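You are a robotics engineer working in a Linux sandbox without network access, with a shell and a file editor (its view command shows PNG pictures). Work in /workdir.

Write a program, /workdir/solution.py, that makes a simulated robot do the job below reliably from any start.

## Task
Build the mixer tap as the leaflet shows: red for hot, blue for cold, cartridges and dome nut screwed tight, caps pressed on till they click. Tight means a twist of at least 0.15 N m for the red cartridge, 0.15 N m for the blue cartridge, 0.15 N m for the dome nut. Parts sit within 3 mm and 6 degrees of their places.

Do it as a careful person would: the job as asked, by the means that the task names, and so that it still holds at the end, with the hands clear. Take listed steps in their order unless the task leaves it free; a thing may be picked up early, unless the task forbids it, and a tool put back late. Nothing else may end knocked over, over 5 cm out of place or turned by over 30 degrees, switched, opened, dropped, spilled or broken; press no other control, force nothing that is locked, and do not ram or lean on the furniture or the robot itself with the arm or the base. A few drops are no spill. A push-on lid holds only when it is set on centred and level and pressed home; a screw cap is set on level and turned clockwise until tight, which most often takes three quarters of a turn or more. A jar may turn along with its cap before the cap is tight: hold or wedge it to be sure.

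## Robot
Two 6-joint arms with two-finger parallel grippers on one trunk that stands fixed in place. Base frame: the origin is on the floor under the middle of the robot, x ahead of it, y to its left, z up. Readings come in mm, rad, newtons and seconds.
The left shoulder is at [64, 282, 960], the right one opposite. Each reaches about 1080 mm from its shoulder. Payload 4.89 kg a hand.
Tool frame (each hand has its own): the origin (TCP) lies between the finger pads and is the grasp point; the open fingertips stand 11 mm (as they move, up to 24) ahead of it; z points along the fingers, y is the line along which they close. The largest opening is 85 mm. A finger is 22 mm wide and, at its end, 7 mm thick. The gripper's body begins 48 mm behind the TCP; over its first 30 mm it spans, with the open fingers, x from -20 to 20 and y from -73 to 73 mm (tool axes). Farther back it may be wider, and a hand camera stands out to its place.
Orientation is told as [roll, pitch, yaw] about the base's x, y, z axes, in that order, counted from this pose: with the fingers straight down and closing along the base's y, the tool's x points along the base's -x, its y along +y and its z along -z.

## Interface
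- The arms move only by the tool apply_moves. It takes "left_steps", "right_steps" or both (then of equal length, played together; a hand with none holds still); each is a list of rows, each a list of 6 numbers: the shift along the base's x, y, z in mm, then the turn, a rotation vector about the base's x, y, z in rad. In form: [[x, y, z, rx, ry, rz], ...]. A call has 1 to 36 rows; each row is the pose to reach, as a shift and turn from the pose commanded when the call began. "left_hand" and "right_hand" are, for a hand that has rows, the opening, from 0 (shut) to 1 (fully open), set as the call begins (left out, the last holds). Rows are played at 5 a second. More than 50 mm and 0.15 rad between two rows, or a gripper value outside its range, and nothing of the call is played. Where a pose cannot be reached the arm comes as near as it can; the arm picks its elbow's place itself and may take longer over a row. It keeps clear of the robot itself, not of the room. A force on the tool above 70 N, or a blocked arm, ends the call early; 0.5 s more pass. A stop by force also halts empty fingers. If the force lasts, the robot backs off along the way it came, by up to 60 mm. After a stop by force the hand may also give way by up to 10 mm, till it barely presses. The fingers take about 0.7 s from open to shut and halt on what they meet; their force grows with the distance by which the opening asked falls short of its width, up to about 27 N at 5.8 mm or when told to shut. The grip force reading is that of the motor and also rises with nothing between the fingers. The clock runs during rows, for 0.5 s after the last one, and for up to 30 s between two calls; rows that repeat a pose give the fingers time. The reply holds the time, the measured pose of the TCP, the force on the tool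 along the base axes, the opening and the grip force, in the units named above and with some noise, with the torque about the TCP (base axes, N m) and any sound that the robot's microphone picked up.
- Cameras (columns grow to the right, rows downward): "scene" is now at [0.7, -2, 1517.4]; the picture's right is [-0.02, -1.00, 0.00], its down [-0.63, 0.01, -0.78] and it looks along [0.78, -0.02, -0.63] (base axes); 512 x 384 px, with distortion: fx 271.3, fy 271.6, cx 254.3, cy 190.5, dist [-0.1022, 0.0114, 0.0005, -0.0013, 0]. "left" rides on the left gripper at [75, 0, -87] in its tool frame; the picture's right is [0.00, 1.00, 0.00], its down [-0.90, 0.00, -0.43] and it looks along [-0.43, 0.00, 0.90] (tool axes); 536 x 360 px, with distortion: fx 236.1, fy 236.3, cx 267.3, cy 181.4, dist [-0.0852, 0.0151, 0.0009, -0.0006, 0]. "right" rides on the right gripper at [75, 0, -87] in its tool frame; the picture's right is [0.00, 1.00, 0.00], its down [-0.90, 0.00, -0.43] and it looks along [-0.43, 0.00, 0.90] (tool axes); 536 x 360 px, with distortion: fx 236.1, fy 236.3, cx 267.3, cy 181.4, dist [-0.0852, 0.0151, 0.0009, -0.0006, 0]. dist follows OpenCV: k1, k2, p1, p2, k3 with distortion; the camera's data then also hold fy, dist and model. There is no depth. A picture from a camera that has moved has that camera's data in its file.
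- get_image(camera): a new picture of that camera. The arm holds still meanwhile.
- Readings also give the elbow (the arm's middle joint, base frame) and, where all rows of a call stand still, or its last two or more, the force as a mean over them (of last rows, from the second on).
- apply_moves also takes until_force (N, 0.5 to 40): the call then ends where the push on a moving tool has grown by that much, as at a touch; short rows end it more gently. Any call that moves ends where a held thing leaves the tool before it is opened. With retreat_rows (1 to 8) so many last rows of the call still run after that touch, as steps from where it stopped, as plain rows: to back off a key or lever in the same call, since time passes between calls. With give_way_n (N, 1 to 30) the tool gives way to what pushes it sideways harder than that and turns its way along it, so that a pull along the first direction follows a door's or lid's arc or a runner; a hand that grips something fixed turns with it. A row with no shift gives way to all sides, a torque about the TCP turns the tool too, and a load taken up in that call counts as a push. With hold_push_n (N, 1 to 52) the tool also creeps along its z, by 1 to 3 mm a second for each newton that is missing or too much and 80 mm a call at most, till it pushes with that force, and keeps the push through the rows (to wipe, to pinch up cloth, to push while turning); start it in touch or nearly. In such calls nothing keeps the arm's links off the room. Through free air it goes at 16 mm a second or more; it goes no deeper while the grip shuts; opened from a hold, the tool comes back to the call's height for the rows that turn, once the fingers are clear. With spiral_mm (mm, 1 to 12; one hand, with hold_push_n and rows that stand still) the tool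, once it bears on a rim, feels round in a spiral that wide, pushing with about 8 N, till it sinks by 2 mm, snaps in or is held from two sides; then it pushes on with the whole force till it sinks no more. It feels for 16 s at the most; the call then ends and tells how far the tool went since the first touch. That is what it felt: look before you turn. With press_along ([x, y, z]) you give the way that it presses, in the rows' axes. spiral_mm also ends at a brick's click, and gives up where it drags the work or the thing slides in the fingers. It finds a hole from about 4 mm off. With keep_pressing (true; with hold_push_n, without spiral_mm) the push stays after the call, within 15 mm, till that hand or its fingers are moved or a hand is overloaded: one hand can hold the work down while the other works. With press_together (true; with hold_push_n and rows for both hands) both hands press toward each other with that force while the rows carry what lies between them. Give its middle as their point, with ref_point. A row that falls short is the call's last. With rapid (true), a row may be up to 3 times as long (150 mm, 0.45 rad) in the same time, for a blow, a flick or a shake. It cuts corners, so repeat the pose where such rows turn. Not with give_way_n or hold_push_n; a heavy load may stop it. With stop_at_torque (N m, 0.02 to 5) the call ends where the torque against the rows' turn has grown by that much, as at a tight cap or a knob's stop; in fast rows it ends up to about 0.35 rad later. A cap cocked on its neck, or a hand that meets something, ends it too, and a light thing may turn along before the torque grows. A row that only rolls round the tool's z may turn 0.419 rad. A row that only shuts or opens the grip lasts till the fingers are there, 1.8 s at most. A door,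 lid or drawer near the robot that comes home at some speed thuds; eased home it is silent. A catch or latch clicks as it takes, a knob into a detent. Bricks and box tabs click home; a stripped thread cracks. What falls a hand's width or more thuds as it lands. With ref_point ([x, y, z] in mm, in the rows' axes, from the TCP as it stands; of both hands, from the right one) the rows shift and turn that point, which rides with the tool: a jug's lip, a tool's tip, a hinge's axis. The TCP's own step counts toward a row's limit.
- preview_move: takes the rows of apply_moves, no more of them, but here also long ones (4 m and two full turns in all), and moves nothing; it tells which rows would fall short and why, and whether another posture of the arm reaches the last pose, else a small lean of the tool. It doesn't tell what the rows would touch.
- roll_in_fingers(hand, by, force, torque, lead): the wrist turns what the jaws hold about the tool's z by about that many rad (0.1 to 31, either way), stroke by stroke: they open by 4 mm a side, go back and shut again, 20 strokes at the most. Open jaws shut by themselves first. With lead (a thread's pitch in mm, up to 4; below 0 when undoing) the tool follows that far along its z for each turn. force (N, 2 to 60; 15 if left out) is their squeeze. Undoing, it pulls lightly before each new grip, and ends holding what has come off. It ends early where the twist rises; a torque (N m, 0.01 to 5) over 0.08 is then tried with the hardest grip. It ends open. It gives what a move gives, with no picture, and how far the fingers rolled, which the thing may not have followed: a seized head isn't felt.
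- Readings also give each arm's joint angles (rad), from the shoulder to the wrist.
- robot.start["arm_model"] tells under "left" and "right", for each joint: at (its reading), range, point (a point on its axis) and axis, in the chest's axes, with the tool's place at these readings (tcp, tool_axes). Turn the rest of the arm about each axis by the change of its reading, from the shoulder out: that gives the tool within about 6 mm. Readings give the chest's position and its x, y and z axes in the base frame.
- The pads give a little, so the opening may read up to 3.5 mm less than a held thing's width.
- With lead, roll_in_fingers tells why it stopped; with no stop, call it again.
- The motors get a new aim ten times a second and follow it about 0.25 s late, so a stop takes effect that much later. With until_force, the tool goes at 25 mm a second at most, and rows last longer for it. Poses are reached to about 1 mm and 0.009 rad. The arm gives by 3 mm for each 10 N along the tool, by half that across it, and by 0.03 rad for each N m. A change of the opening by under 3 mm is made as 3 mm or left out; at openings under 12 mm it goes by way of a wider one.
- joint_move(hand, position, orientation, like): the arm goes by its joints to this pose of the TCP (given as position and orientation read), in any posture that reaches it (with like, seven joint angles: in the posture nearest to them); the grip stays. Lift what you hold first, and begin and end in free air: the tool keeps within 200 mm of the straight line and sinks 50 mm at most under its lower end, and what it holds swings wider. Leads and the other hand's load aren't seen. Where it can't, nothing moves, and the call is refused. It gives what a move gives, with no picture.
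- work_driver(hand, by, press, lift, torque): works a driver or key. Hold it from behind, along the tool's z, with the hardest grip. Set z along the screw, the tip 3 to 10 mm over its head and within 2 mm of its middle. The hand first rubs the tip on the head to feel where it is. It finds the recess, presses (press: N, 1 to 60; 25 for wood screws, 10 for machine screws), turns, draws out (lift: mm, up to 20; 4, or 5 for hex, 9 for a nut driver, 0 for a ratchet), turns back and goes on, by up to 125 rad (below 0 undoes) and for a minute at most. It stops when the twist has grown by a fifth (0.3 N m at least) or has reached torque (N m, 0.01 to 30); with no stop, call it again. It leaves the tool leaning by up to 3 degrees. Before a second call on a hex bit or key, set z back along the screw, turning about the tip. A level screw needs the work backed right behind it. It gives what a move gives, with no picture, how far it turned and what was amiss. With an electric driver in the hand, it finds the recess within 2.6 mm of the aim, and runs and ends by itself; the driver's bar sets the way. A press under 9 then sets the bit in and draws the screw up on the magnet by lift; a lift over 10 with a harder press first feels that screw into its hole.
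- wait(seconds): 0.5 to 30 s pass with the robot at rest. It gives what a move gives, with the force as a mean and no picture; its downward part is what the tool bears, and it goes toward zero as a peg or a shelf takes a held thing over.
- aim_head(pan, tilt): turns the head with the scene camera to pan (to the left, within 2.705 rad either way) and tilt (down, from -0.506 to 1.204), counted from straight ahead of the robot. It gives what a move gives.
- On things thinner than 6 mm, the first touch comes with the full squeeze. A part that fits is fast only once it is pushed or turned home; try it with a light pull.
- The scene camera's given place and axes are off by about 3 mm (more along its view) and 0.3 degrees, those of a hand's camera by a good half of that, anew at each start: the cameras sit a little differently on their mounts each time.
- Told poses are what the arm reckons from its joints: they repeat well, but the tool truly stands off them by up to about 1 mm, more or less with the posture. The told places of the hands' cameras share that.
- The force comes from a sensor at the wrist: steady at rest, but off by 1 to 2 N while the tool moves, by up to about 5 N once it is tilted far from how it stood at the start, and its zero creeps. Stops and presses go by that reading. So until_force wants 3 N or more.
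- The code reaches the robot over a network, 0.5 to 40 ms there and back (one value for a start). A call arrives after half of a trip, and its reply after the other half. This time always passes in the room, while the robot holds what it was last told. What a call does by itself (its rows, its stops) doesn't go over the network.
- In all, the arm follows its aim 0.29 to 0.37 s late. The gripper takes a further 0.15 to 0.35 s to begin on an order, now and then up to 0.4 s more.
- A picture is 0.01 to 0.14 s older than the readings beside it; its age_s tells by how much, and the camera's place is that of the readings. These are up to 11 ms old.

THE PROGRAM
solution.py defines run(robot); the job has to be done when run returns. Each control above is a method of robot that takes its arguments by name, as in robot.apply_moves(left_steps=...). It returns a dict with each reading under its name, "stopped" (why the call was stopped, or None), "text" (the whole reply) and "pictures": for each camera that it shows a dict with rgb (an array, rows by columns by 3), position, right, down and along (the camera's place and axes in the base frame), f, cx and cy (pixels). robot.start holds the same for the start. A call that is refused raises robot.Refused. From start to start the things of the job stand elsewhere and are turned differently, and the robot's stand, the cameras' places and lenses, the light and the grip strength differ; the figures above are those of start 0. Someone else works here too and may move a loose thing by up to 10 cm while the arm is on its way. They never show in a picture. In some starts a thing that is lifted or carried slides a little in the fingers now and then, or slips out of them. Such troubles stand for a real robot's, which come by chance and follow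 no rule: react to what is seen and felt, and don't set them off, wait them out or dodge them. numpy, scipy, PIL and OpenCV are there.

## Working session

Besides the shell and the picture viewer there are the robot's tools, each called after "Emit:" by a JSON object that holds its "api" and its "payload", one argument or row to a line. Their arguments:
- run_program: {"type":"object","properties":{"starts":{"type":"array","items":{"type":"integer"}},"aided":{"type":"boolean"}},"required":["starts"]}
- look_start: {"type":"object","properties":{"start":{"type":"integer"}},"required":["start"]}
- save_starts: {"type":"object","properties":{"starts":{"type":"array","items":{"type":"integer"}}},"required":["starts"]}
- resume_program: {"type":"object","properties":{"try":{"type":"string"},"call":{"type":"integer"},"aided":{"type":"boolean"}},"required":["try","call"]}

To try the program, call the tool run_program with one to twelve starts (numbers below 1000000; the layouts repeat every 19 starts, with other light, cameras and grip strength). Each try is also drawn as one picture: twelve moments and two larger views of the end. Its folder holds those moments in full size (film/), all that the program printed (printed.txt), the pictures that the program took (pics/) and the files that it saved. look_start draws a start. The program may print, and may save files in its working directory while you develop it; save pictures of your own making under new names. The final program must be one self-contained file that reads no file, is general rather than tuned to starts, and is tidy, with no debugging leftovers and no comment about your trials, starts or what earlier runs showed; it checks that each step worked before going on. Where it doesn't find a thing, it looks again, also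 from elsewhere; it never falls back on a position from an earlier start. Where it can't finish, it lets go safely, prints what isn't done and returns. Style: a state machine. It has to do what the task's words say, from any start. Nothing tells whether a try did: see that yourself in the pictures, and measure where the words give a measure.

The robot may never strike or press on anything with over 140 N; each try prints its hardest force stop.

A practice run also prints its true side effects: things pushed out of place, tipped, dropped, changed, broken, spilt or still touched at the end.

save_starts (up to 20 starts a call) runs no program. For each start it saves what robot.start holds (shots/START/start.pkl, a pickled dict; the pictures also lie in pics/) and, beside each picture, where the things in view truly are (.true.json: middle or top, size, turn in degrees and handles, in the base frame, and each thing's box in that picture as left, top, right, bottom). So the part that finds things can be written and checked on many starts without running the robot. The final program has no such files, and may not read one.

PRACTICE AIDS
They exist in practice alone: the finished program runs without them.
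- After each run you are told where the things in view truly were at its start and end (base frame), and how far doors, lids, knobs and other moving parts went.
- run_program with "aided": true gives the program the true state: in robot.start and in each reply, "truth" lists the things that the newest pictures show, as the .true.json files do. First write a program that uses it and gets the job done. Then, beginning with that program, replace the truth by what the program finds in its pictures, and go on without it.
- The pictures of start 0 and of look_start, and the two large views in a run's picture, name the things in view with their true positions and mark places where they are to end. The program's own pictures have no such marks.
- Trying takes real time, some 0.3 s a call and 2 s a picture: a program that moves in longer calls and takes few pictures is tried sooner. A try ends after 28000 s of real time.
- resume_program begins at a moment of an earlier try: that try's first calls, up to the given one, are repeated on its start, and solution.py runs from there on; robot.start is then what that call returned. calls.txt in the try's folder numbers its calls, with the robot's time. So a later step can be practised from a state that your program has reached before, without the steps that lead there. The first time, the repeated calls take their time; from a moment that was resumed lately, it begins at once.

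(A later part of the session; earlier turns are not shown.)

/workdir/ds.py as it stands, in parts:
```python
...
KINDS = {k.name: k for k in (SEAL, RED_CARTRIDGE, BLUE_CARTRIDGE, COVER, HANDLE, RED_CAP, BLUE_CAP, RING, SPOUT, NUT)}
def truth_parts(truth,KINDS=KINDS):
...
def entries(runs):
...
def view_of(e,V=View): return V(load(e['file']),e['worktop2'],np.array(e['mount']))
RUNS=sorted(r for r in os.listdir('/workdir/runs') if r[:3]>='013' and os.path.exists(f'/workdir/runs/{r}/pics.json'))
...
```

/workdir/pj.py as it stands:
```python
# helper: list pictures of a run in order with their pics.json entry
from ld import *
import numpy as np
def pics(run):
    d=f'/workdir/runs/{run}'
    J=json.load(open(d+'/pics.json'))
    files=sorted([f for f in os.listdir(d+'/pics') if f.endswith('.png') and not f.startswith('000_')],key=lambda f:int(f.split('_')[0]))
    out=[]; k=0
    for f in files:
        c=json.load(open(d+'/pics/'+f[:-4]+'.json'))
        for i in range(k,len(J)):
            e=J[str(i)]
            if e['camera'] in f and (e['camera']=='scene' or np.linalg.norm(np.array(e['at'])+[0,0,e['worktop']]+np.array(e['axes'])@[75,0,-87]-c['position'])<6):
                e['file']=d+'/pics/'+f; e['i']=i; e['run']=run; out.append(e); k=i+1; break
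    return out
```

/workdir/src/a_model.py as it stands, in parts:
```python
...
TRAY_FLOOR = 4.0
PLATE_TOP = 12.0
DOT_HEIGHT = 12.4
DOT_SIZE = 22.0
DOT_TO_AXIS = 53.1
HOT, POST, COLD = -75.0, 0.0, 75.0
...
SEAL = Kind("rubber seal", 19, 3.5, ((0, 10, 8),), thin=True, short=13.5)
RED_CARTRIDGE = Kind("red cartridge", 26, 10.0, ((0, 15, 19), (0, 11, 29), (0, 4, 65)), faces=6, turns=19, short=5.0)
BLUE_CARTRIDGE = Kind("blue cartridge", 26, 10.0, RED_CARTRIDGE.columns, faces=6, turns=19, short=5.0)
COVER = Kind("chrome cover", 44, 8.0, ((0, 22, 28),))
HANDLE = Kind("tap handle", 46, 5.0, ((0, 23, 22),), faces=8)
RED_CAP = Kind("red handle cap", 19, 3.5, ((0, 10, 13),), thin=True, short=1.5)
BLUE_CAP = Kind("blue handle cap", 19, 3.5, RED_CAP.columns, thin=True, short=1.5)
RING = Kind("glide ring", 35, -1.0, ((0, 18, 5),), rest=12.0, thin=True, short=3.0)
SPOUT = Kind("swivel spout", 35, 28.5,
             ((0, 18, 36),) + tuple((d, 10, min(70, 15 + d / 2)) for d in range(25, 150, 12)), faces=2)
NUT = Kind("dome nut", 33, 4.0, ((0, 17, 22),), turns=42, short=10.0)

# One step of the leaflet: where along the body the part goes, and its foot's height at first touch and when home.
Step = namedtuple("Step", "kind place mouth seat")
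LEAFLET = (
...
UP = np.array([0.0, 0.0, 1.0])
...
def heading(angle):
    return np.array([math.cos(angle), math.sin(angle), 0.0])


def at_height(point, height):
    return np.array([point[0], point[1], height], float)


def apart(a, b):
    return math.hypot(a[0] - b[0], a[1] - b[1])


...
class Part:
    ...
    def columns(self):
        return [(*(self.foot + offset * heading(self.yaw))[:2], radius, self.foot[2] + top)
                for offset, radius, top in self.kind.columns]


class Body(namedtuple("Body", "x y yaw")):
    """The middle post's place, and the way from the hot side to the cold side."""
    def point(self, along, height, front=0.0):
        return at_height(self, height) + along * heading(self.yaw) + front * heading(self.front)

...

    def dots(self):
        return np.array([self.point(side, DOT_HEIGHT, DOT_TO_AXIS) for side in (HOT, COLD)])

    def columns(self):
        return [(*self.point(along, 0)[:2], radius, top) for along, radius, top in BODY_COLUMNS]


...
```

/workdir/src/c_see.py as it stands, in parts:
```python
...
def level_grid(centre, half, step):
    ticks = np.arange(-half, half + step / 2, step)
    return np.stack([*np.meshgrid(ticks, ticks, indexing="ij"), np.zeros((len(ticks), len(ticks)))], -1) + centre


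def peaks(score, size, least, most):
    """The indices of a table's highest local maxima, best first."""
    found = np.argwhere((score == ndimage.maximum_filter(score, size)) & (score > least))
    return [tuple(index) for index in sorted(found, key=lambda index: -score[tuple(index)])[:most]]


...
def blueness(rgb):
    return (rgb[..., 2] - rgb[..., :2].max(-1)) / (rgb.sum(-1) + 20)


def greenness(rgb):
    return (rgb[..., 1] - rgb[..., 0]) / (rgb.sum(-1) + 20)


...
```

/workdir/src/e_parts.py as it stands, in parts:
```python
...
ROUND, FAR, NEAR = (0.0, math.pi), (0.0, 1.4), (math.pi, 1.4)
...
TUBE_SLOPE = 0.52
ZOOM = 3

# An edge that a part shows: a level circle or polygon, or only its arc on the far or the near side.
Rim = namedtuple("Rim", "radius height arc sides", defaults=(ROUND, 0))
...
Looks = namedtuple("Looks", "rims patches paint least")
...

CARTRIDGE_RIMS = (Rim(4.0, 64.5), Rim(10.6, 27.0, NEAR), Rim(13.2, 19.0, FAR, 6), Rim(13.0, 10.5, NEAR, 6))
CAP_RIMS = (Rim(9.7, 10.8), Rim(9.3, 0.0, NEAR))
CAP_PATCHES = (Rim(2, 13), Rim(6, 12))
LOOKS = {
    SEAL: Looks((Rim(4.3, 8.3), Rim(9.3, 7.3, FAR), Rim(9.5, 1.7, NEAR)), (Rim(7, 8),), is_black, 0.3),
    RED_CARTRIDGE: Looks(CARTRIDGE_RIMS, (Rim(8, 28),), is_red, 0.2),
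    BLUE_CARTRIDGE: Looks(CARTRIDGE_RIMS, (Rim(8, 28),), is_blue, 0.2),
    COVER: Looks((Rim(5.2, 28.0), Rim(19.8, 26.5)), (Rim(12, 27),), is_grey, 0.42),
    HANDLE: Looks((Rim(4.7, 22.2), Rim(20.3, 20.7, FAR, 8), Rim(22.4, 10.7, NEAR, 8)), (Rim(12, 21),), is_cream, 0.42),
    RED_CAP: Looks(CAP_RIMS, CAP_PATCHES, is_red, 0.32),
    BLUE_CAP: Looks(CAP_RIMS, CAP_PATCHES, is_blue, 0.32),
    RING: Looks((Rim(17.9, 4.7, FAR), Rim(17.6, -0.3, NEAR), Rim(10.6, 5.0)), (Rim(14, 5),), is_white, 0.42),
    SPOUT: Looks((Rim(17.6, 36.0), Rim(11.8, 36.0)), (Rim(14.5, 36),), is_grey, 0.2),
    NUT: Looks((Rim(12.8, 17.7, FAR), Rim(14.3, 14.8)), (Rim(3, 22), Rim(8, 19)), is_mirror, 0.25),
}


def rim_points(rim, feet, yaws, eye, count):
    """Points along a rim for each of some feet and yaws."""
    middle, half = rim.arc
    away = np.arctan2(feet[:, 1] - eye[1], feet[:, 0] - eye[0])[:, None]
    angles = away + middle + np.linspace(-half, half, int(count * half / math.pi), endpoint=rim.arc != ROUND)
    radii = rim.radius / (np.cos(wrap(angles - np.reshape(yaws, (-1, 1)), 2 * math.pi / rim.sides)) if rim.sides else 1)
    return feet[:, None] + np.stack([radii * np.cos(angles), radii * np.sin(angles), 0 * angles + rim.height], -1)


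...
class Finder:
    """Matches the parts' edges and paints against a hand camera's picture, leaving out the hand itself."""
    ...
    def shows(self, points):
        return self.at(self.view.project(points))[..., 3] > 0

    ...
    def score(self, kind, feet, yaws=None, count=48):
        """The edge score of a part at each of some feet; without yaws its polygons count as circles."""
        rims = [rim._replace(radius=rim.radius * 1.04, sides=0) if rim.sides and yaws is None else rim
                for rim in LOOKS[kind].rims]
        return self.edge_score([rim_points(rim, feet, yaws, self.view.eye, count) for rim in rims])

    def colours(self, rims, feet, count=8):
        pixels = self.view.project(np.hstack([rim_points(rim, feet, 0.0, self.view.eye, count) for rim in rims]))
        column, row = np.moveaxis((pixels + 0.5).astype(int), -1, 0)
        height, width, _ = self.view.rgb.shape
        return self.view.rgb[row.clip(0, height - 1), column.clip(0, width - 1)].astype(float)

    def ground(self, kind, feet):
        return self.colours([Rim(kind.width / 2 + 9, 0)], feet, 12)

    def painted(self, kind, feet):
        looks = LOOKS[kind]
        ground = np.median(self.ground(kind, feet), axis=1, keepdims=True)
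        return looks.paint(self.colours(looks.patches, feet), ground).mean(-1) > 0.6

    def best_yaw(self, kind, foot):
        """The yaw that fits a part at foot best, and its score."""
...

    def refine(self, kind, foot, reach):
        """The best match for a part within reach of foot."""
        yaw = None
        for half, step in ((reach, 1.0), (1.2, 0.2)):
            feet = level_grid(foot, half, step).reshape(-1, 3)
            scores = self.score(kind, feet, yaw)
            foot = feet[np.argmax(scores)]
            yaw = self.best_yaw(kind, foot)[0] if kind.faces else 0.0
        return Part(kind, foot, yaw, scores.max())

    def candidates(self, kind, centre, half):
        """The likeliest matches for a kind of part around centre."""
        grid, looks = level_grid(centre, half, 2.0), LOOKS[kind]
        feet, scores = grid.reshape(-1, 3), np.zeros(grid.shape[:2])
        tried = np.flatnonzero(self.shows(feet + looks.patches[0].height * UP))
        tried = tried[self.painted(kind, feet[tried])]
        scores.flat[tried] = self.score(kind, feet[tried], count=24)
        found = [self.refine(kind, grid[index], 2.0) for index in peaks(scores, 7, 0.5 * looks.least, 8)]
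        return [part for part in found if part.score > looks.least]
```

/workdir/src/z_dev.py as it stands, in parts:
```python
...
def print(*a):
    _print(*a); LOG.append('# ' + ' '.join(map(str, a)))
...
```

View /tmp/a.png

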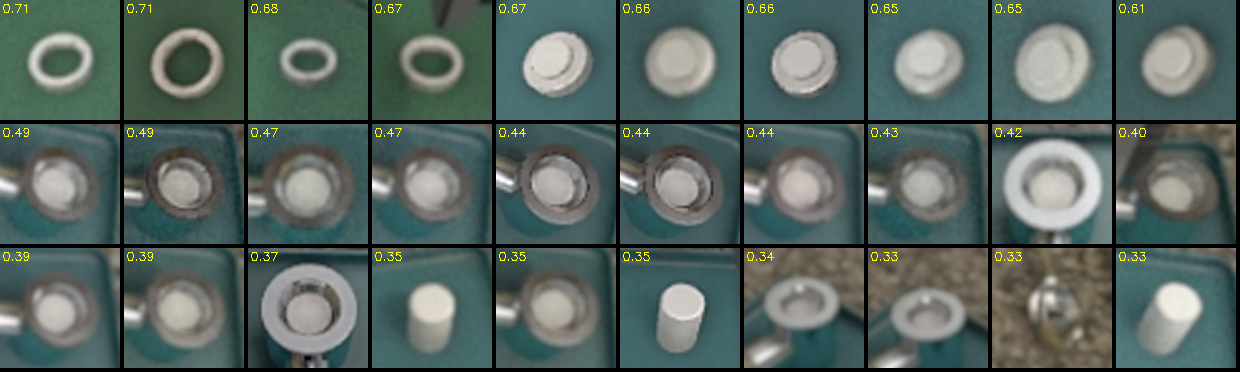

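```bash
cd /workdir && python - <<'E'
s=open('/workdir/src/e_parts.py').read()
i=s.index('CARTRIDGE_RIMS ='); j=s.index('def rim_points')
s=s[:i]+'''CARTRIDGE_RIMS = (Rim(4.0, 64.5), Rim(10.6, 27.0, NEAR), Rim(13.2, 19.0, FAR, 6), Rim(13.0, 10.5, NEAR, 6))
CAP_RIMS = (Rim(9.7, 10.8), Rim(9.3, 0.0, NEAR))
CAP_PATCHES = (Rim(2, 13), Rim(6, 12))

# Where two kinds match at one place, the earlier one is taken.
LOOKS = {
    RED_CARTRIDGE: Looks(CARTRIDGE_RIMS, (Rim(8, 28),), is_red, 0.27),
    BLUE_CARTRIDGE: Looks(CARTRIDGE_RIMS, (Rim(8, 28),), is_blue, 0.27),
    HANDLE: Looks((Rim(4.7, 22.2), Rim(20.3, 20.7, FAR, 8), Rim(22.4, 10.7, NEAR, 8)), (Rim(12, 21),), is_cream, 0.42),
    RING: Looks((Rim(17.9, 4.7, FAR), Rim(17.6, -0.3, NEAR), Rim(10.6, 5.0)), (Rim(14, 5),), is_white, 0.42),
    COVER: Looks((Rim(5.2, 28.0), Rim(19.8, 26.5)), (Rim(12, 27),), is_grey, 0.42),
    SPOUT: Looks((Rim(17.6, 36.0), Rim(11.8, 36.0)), (Rim(14.5, 36),), is_grey, 0.24),
    RED_CAP: Looks(CAP_RIMS, CAP_PATCHES, is_red, 0.32),
    BLUE_CAP: Looks(CAP_RIMS, CAP_PATCHES, is_blue, 0.32),
    SEAL: Looks((Rim(4.3, 8.3), Rim(9.3, 7.3, FAR), Rim(9.5, 1.7, NEAR)), (Rim(7, 8),), is_black, 0.34),
    NUT: Looks((Rim(12.8, 17.7, FAR), Rim(14.3, 14.8)), (Rim(4, 21), Rim(8, 19)), is_mirror, 0.26),
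}


'''+s[j:]
i=s.index('    def refine(')
s=s[:i]+'''    def refine(self, kind, foot, reach):
        """The best match for a part within reach of foot."""
        yaw = None
        for half, step in ((reach, 1.0), (1.2, 0.2)):
            feet = level_grid(foot, half, step).reshape(-1, 3)
            scores = self.score(kind, feet, yaw)
            foot = feet[np.argmax(scores)]
            yaw = self.best_yaw(kind, foot)[0] if kind.faces else 0.0
        return Part(kind, foot, yaw, scores.max())

    def matches(self, kind, centre, half, least):
        """The matches for a kind of part around centre, best first."""
        grid = level_grid(centre, half, 2.0)
        feet, scores = grid.reshape(-1, 3), np.zeros(grid.shape[:2])
        tried = np.flatnonzero(self.shows(feet + LOOKS[kind].patches[0].height * UP))
        tried = tried[self.painted(kind, feet[tried])]
        scores.flat[tried] = self.score(kind, feet[tried], count=24)
        found = [self.refine(kind, grid[index], 2.0) for index in peaks(scores, 7, 0.5 * least, 12)]
        found = [part for part in found if part.score > least and self.painted(kind, part.foot[None])[0]]
        return sorted(found, key=lambda part: -part.score)

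    def grounded(self, part, body):
        """The match, moved along the line of sight to the height of what it stands on."""
        kind, feet = part.kind, part.foot[None]
        if body.underlies(part.foot):
            height = PLATE_TOP
        elif np.mean(greenness(self.ground(kind, feet)) > 0.03) > 0.3:
            on_stand = kind is RING and np.median(greenness(self.colours([Rim(4, 5)], feet))) < 0.03
            height = kind.rest if on_stand else TRAY_FLOOR
        else:
            height = 0.0
        if height == part.foot[2]:
            return part
        sight = part.foot + LOOKS[kind].patches[0].height * UP - self.view.eye
        return self.refine(kind, part.foot + sight * (height - part.foot[2]) / sight[2], 2.0)

    def parts(self, body):
        """All loose parts in sight."""
        found = []
        for kind, looks in LOOKS.items():
            for part in self.matches(kind, at_height(self.view.eye, kind.rest), SIGHT, looks.least):
                part = self.grounded(part, body)
                taken = body.columns() + [column for other in found for column in other.columns()]
                painted_on = kind in CAPS and min(apart(part.foot, dot) for dot in body.dots()) < 8
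                armless = kind is SPOUT and self.best_yaw(kind, part.foot)[1] < looks.least
                if not (painted_on or armless or any(apart(part.foot, c) < c[2] + kind.width / 4 for c in taken)):
                    found.append(part)
        return found

    def would_show(self, part):
        """Whether a part's place lies in plain sight."""
        outline = [(x + side * 1.5 * radius, y + way * 1.5 * radius, top)
                   for x, y, radius, top in part.columns() for side in (-1, 1) for way in (-1, 1)]
        return apart(part.foot, self.view.eye) < 0.7 * SIGHT and self.shows(np.array(outline)).all()

    def find_again(self, part, reach):
        """The match for a known part near its place, or None."""
        kind, least = part.kind, 0.7 * LOOKS[part.kind].least
        for seen in self.matches(kind, part.foot, reach, least):
            if kind is SPOUT and self.best_yaw(kind, seen.foot)[1] < LOOKS[kind].least:
                seen.yaw = part.yaw
            return seen
        return None

    def sees_seal(self, foot):
        """Whether a valve's bore shows rubber rather than brass."""
        return np.median(blueness(self.colours([Rim(7, 8, FAR)], foot[None], 24))) > -0.17
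'''
s=s.replace("ZOOM = 3\n","ZOOM = 3\nSIGHT = 230.0\n")
open('/workdir/src/e_parts.py','w').write(s)
def sub(f,a,b):
    s=open(f).read(); assert a in s,(f,a); open(f,'w').write(s.replace(a,b))
sub('/workdir/src/a_model.py','''    def dots(self):''','''    def underlies(self, point):
        offset = at_height(point, 0) - self.point(POST, 0, PLATE_MIDDLE)
        return abs(offset @ heading(self.yaw)) < PLATE_LENGTH / 2 and abs(offset @ heading(self.front)) < PLATE_DEPTH / 2

    def dots(self):''')
sub('/workdir/src/a_model.py','''PLATE_TOP = 12.0
''','''PLATE_TOP = 12.0
PLATE_LENGTH, PLATE_DEPTH, PLATE_MIDDLE = 210.0, 150.0, 34.5
''')
sub('/workdir/src/a_model.py','''
# One step of the leaflet''','''CAPS = (RED_CAP, BLUE_CAP)

# One step of the leaflet''')
E
cat > t_parts.py <<'E'
from ds import *
exec(src('e'))
from multiprocessing import Pool
cv2.setNumThreads(1)
E=[e for e in entries([r for r in RUNS if not sys.argv[1:] or r[:3] in sys.argv[1:]]) if e['at'][2]>150 and e['hold'] is None and e['truth']]
E=[e for e in E if e['state'] in('survey','search') and e['at'][2]>190]+[e for e in E if e['state']=='pick'][1::2]
def one(e):
    v=view_of(e); f=Finder(v,e['w']); T=truth_parts(e['truth']); out=[]
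    C=f.parts(Body(*e['body']))
    for p in C:
        near=[t for t in T if np.linalg.norm(t.foot-p.foot)<4.5 and t.kind is p.kind]
        other=[t['name'] for t in e['truth'] if apart(t['centre'],p.foot)<(25 if t['name'] in KINDS else 0.5*max(t.get('size',[20,20])[:2]))]
        out.append((p.kind.name,bool(near),p.score,e['run'],e['i'],p.foot.round(),other[:2]))
    for t in T:
        if t.foot[2]<20 and f.would_show(t) and all(np.linalg.norm(t.foot-p.foot)>=4.5 or p.kind is not t.kind for p in C):
            out.append((t.kind.name,'miss',f.refine(t.kind,t.foot,2).score,e['run'],e['i'],t.foot.round(),bool(f.painted(t.kind,t.foot[None])[0])))
    return out
t0=time.time()
with Pool(2) as P: O=sum(P.map(one,E),[])
print(len(E),time.time()-t0)
pickle.dump(O,open('/tmp/O.pkl','wb'))
for k in LOOKS:
    t=sorted(o[2] for o in O if o[0]==k.name and o[1] is True); F=sorted([o for o in O if o[0]==k.name and o[1] is False],key=lambda o:-o[2]); M=[o for o in O if o[0]==k.name and o[1]=='miss']
    print(k.name,'true',len(t),np.round(np.percentile(t,[0,10,50]),2),'false',len(F),'miss',len(M))
    for o in F[:4]+M[:3]: print('    ',o[1],round(o[2],2),*o[3:])
E
python t_parts.py
```

```text
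59 58.35142159461975
red cartridge true 14 [0.35 0.35 0.41] false 0 miss 0
blue cartridge true 14 [0.37 0.38 0.4 ] false 0 miss 1
     miss 0.26 013_start0 30 [745. 190.   4.] True
tap handle true 48 [0.52 0.57 0.64] false 0 miss 0
glide ring true 59 [0.53 0.57 0.63] false 0 miss 1
     miss 0.5 013_start5 12 [ 727. -262.   12.] True
chrome cover true 39 [0.61 0.63 0.66] false 0 miss 0
swivel spout true 19 [0.26 0.3  0.38] false 0 miss 0
red handle cap true 27 [0.44 0.45 0.53] false 0 miss 0
blue handle cap true 28 [0.35 0.41 0.47] false 0 miss 0
rubber seal true 47 [0.41 0.43 0.49] false 3 miss 0
     False 0.37 013_start14 24 [711. 490.   0.] []
     False 0.36 013_start5 49 [661. 380.   0.] []
     False 0.35 013_start3 36 [667. 534.   0.] ['kitchen scale tare button', 'kitchen scale']
dome nut true 32 [0.27 0.35 0.41] false 28 miss 0
     False 0.5 013_start14 12 [ 787. -209.    4.] ['glide ring', 'teal tray']
     False 0.48 013_start5 12 [ 725. -259.    4.] ['glide ring', 'teal tray']
     False 0.43 013_start5 61 [ 810. -427.    4.] ['teal tray']
     False 0.39 013_start4 63 [ 805. -492.    4.] ['teal tray']
```

```bash
cd /workdir && cat build.sh && wc -l src/* && cat src/a_model.py src/b_arm.py
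```

```text
#!/bin/bash
# build.sh final | dev | truth
cd /workdir/src
if [ "$1" = final ]; then cat [a-y]_*.py > ../solution.py
else (cat [a-y]_*.py; echo "TRUTH = $([ "$1" = truth ] && echo True || echo False); CALL0 = 0; FIRST = ${2:-0}"; cat z_dev.py) > ../solution.py; fi
python -m py_compile ../solution.py
  202 src/a_model.py
  172 src/b_arm.py
  148 src/c_see.py
  119 src/d_plan.py
  217 src/e_parts.py
  378 src/f_job.py
   73 src/z_dev.py
 1309 total
"""Assembles a mixer tap with two arms.

Lengths are in mm and angles in rad. x and y are those of the base frame; heights count from the worktop.
"""
import math
from collections import namedtuple
from dataclasses import dataclass
from enum import Enum, auto

import cv2
import numpy as np
from scipy import ndimage
from scipy.optimize import least_squares, minimize
from scipy.spatial.transform import Rotation

# ---------------------------------------------------------------- the tap

TRAY_FLOOR = 4.0
PLATE_TOP = 12.0
PLATE_LENGTH, PLATE_DEPTH, PLATE_MIDDLE = 210.0, 150.0, 34.5
DOT_HEIGHT = 12.4
DOT_SIZE = 22.0
DOT_TO_AXIS = 53.1
HOT, POST, COLD = -75.0, 0.0, 75.0
THREAD_PITCH = 1.5


@dataclass(frozen=True, eq=False)
class Kind:
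    """A sort of part. Its heights count from its foot."""
    name: str
    width: float            # between the fingers
    grip: float             # height of the fingertips
    columns: tuple          # the room it takes, as (offset along its heading, radius, top)
    rest: float = TRAY_FLOOR
    faces: int = 0          # ways round in which it can be gripped; 0 for any
    thin: bool = False
    turns: float = 0.0      # rad that its thread takes
    short: float = 0.0      # how far above its seat the hand stops, to let go, screw or press

    @property
    def height(self):
        return max(top for _, _, top in self.columns)


SEAL = Kind("rubber seal", 19, 3.5, ((0, 10, 8),), thin=True, short=13.5)
RED_CARTRIDGE = Kind("red cartridge", 26, 10.0, ((0, 15, 19), (0, 11, 29), (0, 4, 65)), faces=6, turns=19, short=5.0)
BLUE_CARTRIDGE = Kind("blue cartridge", 26, 10.0, RED_CARTRIDGE.columns, faces=6, turns=19, short=5.0)
COVER = Kind("chrome cover", 44, 8.0, ((0, 22, 28),))
HANDLE = Kind("tap handle", 46, 5.0, ((0, 23, 22),), faces=8)
RED_CAP = Kind("red handle cap", 19, 3.5, ((0, 10, 13),), thin=True, short=1.5)
BLUE_CAP = Kind("blue handle cap", 19, 3.5, RED_CAP.columns, thin=True, short=1.5)
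RING = Kind("glide ring", 35, -1.0, ((0, 18, 5),), rest=12.0, thin=True, short=3.0)
SPOUT = Kind("swivel spout", 35, 28.5,
             ((0, 18, 36),) + tuple((d, 10, min(70, 15 + d / 2)) for d in range(25, 150, 12)), faces=2)
NUT = Kind("dome nut", 33, 4.0, ((0, 17, 22),), turns=42, short=10.0)
CAPS = (RED_CAP, BLUE_CAP)

# One step of the leaflet: where along the body the part goes, and its foot's height at first touch and when home.
Step = namedtuple("Step", "kind place mouth seat")
LEAFLET = (
    Step(SEAL, HOT, 50, 34), Step(SEAL, COLD, 50, 34),
    Step(RED_CARTRIDGE, HOT, 50, 43.5), Step(BLUE_CARTRIDGE, COLD, 50, 43.5),
    Step(COVER, HOT, 108, 50), Step(COVER, COLD, 108, 50),
    Step(HANDLE, HOT, 108, 78), Step(HANDLE, COLD, 108, 78),
    Step(RED_CAP, HOT, 108, 101), Step(BLUE_CAP, COLD, 108, 101),
    Step(RING, POST, 105, 46), Step(SPOUT, POST, 105, 51), Step(RING, POST, 105, 87),
    Step(NUT, POST, 105, 92),
)
BODY_COLUMNS = ((HOT, 25, 50), (COLD, 25, 50), (-40, 18, 30), (40, 18, 30),
                (POST, 18, 46), (POST, 10, 92), (POST, 4, 105))

# ---------------------------------------------------------------- geometry

UP = np.array([0.0, 0.0, 1.0])


def wrap(angle, period=2 * math.pi):
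    return (angle + period / 2) % period - period / 2


def heading(angle):
    return np.array([math.cos(angle), math.sin(angle), 0.0])


def at_height(point, height):
    return np.array([point[0], point[1], height], float)


def apart(a, b):
    return math.hypot(a[0] - b[0], a[1] - b[1])


@dataclass(eq=False)
class Part:
    kind: Kind
    foot: np.ndarray
    yaw: float = 0.0
    score: float = 0.0

    def columns(self):
        return [(*(self.foot + offset * heading(self.yaw))[:2], radius, self.foot[2] + top)
                for offset, radius, top in self.kind.columns]


class Body(namedtuple("Body", "x y yaw")):
    """The middle post's place, and the way from the hot side to the cold side."""

    def point(self, along, height, front=0.0):
        return at_height(self, height) + along * heading(self.yaw) + front * heading(self.front)

    @property
    def front(self):
        return self.yaw - math.pi / 2

    def underlies(self, point):
        offset = at_height(point, 0) - self.point(POST, 0, PLATE_MIDDLE)
        return abs(offset @ heading(self.yaw)) < PLATE_LENGTH / 2 and abs(offset @ heading(self.front)) < PLATE_DEPTH / 2

    def dots(self):
        return np.array([self.point(side, DOT_HEIGHT, DOT_TO_AXIS) for side in (HOT, COLD)])

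    def columns(self):
        return [(*self.point(along, 0)[:2], radius, top) for along, radius, top in BODY_COLUMNS]


class Pose(namedtuple("Pose", "at yaw tilt")):
    """A tool pose. The fingers close along a level line and lean by tilt towards the heading yaw."""

    @property
    def axes(self):
        c, s, ct, st = math.cos(self.yaw), math.sin(self.yaw), math.cos(self.tilt), math.sin(self.tilt)
        return np.array([[-c * ct, -s, c * st], [-s * ct, c, s * st], [-st, 0.0, -ct]])

    def raised(self, by):
        return self._replace(at=self.at + by * UP)

    def level_with(self, height):
        return self._replace(at=at_height(self.at, height))


def holding(foot, hold, yaw, tilt):
    """The pose that brings the point hold, given in the tool's axes, to foot."""
    return Pose(foot - Pose(None, yaw, tilt).axes @ hold, yaw, tilt)

# ---------------------------------------------------------------- the hand's shape


FINGER_HALF_WIDTH = 11.0
CAMERA_AT = np.array([75.0, 0.0, -87.0])
CAMERA_AXES = np.array([[0.0, 1.0, 0.0], [-0.903, 0.0, -0.43], [-0.43, 0.0, 0.903]]).T


def tip_length(opening):
    """How far the fingertips stand ahead of the TCP."""
    return math.sqrt(57.15 ** 2 - (opening / 2 - 4.9) ** 2) - 33.0


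def finger_points(opening):
    inner, tip = opening / 2, tip_length(opening)
    knuckle = max(inner + 30, 62)
    outline = ((11, inner, 0), (11, inner + 7, 0), (11, inner + 7, 10), (11, inner + 7, 20), (11, inner + 8, 30),
               (15, inner + 18, 40), (18, inner + 30, 50), (20, (inner + 30 + knuckle) / 2, 62), (20, knuckle, 75))
    return np.array([(across * x, side * y, tip - back) for x, y, back in outline
                     for side in (-1, 1) for across in (-1, -0.5, 0, 0.5, 1)])


def hand_points(opening):
    """Points on the outside of the fingers, the gripper's body and the camera, in the tool's axes."""
    palm = [(x, y, -48) for x in (-20, 0, 20) for y in range(-40, 41, 10)]
    wrist = [40 * heading(a) - 78 * UP for a in np.arange(0, 2 * math.pi, 0.3)]
    camera = [CAMERA_AT + (x, y, z) for x in (-20, -10, 0, 10, 20) for y in (-20, -10, 0, 10, 20) for z in (16, -20)]
    return np.vstack([finger_points(opening), palm, wrist, camera])


def hand_pieces(opening):
    """Convex pieces that cover the hand in its own camera's picture."""
    inner, tip = opening / 2 - 1, tip_length(opening) + 1
    finger = ((inner, tip), (inner + 9, tip), (inner + 15, tip - 32), (inner, tip - 32))
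    link = ((inner, tip - 30), (inner + 25, tip - 32), (56, -58), (max(inner - 10, 0), -58))
    palm = ((0, -52), (40, -52), (40, -70), (0, -70))
    return [np.array([(x, side * y, z) for y, z in outline for x in (-12, 12)])
            for outline in (finger, link, palm) for side in (-1, 1)]


def nominal_hold(kind, tilt):
    """Where a part's foot lies in the tool's axes when it is gripped as it should be."""
    lean = math.sin(tilt)
    across = (0.0 if kind is SPOUT else 14.0 if kind.thin else -6.0) * lean
    corner = kind.grip - 3.0 * abs(lean)
    under_tips = kind.grip if kind is SPOUT else corner + FINGER_HALF_WIDTH * abs(lean) - across * lean
    return np.array([across, 0.0, tip_length(kind.width)]) - under_tips * Pose(None, 0.0, tilt).axes[2]


def clearance(pose, points, columns):
    """The least gap between points that ride with the tool and some upright columns."""
    if not len(columns):
        return math.inf
    world = (pose.at + points @ pose.axes.T)[:, None]
    columns = np.asarray(columns)
    beside = np.hypot(world[..., 0] - columns[:, 0], world[..., 1] - columns[:, 1]) - columns[:, 2]
    return np.maximum(beside, world[..., 2] - columns[:, 3]).min()

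# ---------------------------------------------------------------- moving an arm


ROLL_LIMIT = 2.95
SPARE_REACH = 5.0
USUAL_WORKTOP = 860.0
STILL = np.zeros(6)


class Trouble(Exception):
    """Something kept a state from doing its work."""


class Arm:
    def __init__(self, robot, side):
        self.robot, self.side = robot, side
        self.sign = 1.0 if side == "left" else -1.0
        self.reading = robot.start
        self.worktop = USUAL_WORKTOP
        self.mount = np.zeros(6)
        self.parked = False
        self.snapped = False
        self.aim_at, self.aim_axes, self.samples = self.position, self.axes, 0

    def set_worktop(self, height):
        self.aim_at = self.aim_at + (self.worktop - height) * UP
        self.worktop = height

    @property
    def position(self):
        return np.array(self.reading[self.side + "_position"], float) - self.worktop * UP

    @property
    def axes(self):
        return Rotation.from_euler("xyz", self.reading[self.side + "_orientation"]).as_matrix() * (-1, 1, -1)

    @property
    def pose(self):
        axes = self.axes
        return Pose(self.position, math.atan2(-axes[0, 1], axes[1, 1]), math.atan2(-axes[2, 0], -axes[2, 2]))

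    @property
    def opening(self):
        return self.reading[self.side + "_grip_width"]

    @property
    def force(self):
        return np.array(self.reading[self.side + "_ft_force"], float)

    def twist_about(self, point):
        """The torque on the tool about the upright line through a point."""
        return self.reading[self.side + "_wrist_torque"][2] + np.cross(self.position - point, self.force)[2] / 1000

    def posture(self, pose):
        """The reach to spare, the wrist's roll and the arm's bearing at a pose."""
        axes = pose.axes
        x, y, z = pose.at - 242.0 * axes[:, 2] - (60.0, 420.0 * self.sign, 960.0 - self.worktop)
        bearing = math.atan2(y, x) + math.asin(134.0 * self.sign / max(math.hypot(x, y), 140.0))
        c, s = math.cos(bearing), math.sin(bearing)
        link = np.array([-axes[2, 2] * c, -axes[2, 2] * s, axes[0, 2] * c + axes[1, 2] * s])
        link /= math.sqrt(link @ link)
        spare = 816.5 - math.hypot((x - 100 * link[0]) * c + (y - 100 * link[1]) * s, z - 100 * link[2])
        return spare, math.atan2(-link @ axes[:, 1], -link @ axes[:, 0]), bearing

    def reaches(self, *poses):
        return all(spare >= SPARE_REACH and abs(roll) <= ROLL_LIMIT for spare, roll, _ in map(self.posture, poses))

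    def unwound(self, pose):
        """The pose's yaw, counted so that the way between two such yaws stays within the wrist's range."""
        _, roll, bearing = self.posture(pose)
        return bearing + roll + wrap(pose.yaw - bearing - roll)

    def drawn_in(self, pose):
        """The pose, brought nearer to the shoulder as far as the reach demands."""
        for _ in range(4):
            spare, _, bearing = self.posture(pose)
            if spare < SPARE_REACH - 1:
                pose = pose._replace(at=pose.at + (spare - SPARE_REACH + 1) * heading(bearing))
        return pose

    def play(self, rows, opening=None, **options):
        """Plays rows, and tells whether they were stopped."""
        if opening is not None:
            options[self.side + "_hand"] = min(opening / 85.0, 1.0)
        self.reading = self.robot.apply_moves(**{self.side + "_steps": [list(map(float, r)) for r in rows]}, **options)
        self.parked = False
        self.snapped = self.snapped or "snap" in self.reading["text"]
        stopped = bool(self.reading["stopped"])
        if stopped or "hold_push_n" in options:
            self.aim_at, self.aim_axes, self.samples = self.position, self.axes, 0
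        else:
            self.aim_at = self.aim_at + rows[-1][:3]
            self.aim_axes = Rotation.from_rotvec(rows[-1][3:]).as_matrix() @ self.aim_axes
        return stopped

    def settle(self):
        """Takes a reading in free air into the belief of where the present command puts the tool."""
        self.samples = min(self.samples + 1, 5)
        self.aim_at = self.aim_at + (self.position - self.aim_at) / self.samples
        error = Rotation.from_matrix(self.axes @ self.aim_axes.T).as_rotvec()
        self.aim_axes = Rotation.from_rotvec(error / self.samples).as_matrix() @ self.aim_axes

    def follow(self, path, stride=45.0, turn=0.14, **options):
        """Goes along a finely drawn path of poses, and tells whether it was stopped."""
        places = np.array([pose.at for pose in path])
        axes = np.array([pose.axes for pose in path])
        done = 0
        while done < len(path):
            turns = Rotation.from_matrix(axes[done:] @ self.aim_axes.T).as_rotvec()
            shifts = np.hstack([places[done:] - self.aim_at, turns])
            rows, last = [], STILL
            for row, ahead in zip(shifts, [*shifts[1:], None]):
                done += 1
                if (ahead is None or np.linalg.norm((ahead - last)[:3]) > stride
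                        or np.linalg.norm((ahead - last)[3:]) > turn):
                    rows.append(row)
                    last = row
                    if len(rows) == 35 or np.linalg.norm(row[3:]) > 2.9:
                        break
            if self.play(rows + rows[-1:] * (done == len(path)), **options):
                return True
        return False

    def go(self, *goals, **options):
        """Goes straight from goal to goal, and tells whether it was stopped."""
        path, start = [], self.pose._replace(at=self.aim_at)
        for goal in goals:
            yaws = self.unwound(start), self.unwound(goal)
            count = int(np.linalg.norm(goal.at - start.at) * 4 / options.get("stride", 12)
                        + 40 * (abs(yaws[1] - yaws[0]) + abs(goal.tilt - start.tilt))) + 1
            path += [self.drawn_in(Pose(start.at + share * (goal.at - start.at), yaws[0] + share * (yaws[1] - yaws[0]),
                                        start.tilt + share * (goal.tilt - start.tilt)))
                     for share in np.arange(1, count + 1) / count]
            start = goal
        return self.follow(path, **options)

    def travel(self, *goals, **options):
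        """Goes through what should be free air."""
        for _ in range(2):
            if self.go(*goals, **options):
                break
            self.settle()
            if np.linalg.norm(self.position - self.drawn_in(goals[-1]).at) < 4:
                return
            goals, self.samples = goals[-1:], 0
            self.settle()
        raise Trouble(f"the {self.side} hand did not get where it was sent")

    def feel(self, goal, stride, force):
        """Goes gently to a goal, and tells whether it met something on the way."""
        return self.go(goal, stride=stride, until_force=force)

    def feel_round(self):
        """Bears down and feels in a small spiral for the way in."""
        free = self.force[2]
        self.play([STILL] * 4, hold_push_n=10, spiral_mm=4, press_along=[0, 0, -1])
        if self.force[2] - free > 3:
            self.play([np.r_[0.5 * (self.force[2] - free) * UP, 0, 0, 0]])
            self.aim_at = self.position

    def set_fingers(self, opening):
        self.play([STILL], opening)

    def park(self):
        if not self.parked:
            rest = Pose(np.array([450.0, 420.0 * self.sign, 260.0]), 0.0, 0.0)
            self.travel(self.pose.level_with(max(self.position[2], 180.0)), rest)
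            self.parked = True

    def look(self):
        return View(self.robot.get_image(camera=self.side)["pictures"][self.side], self.worktop, self.mount)
```

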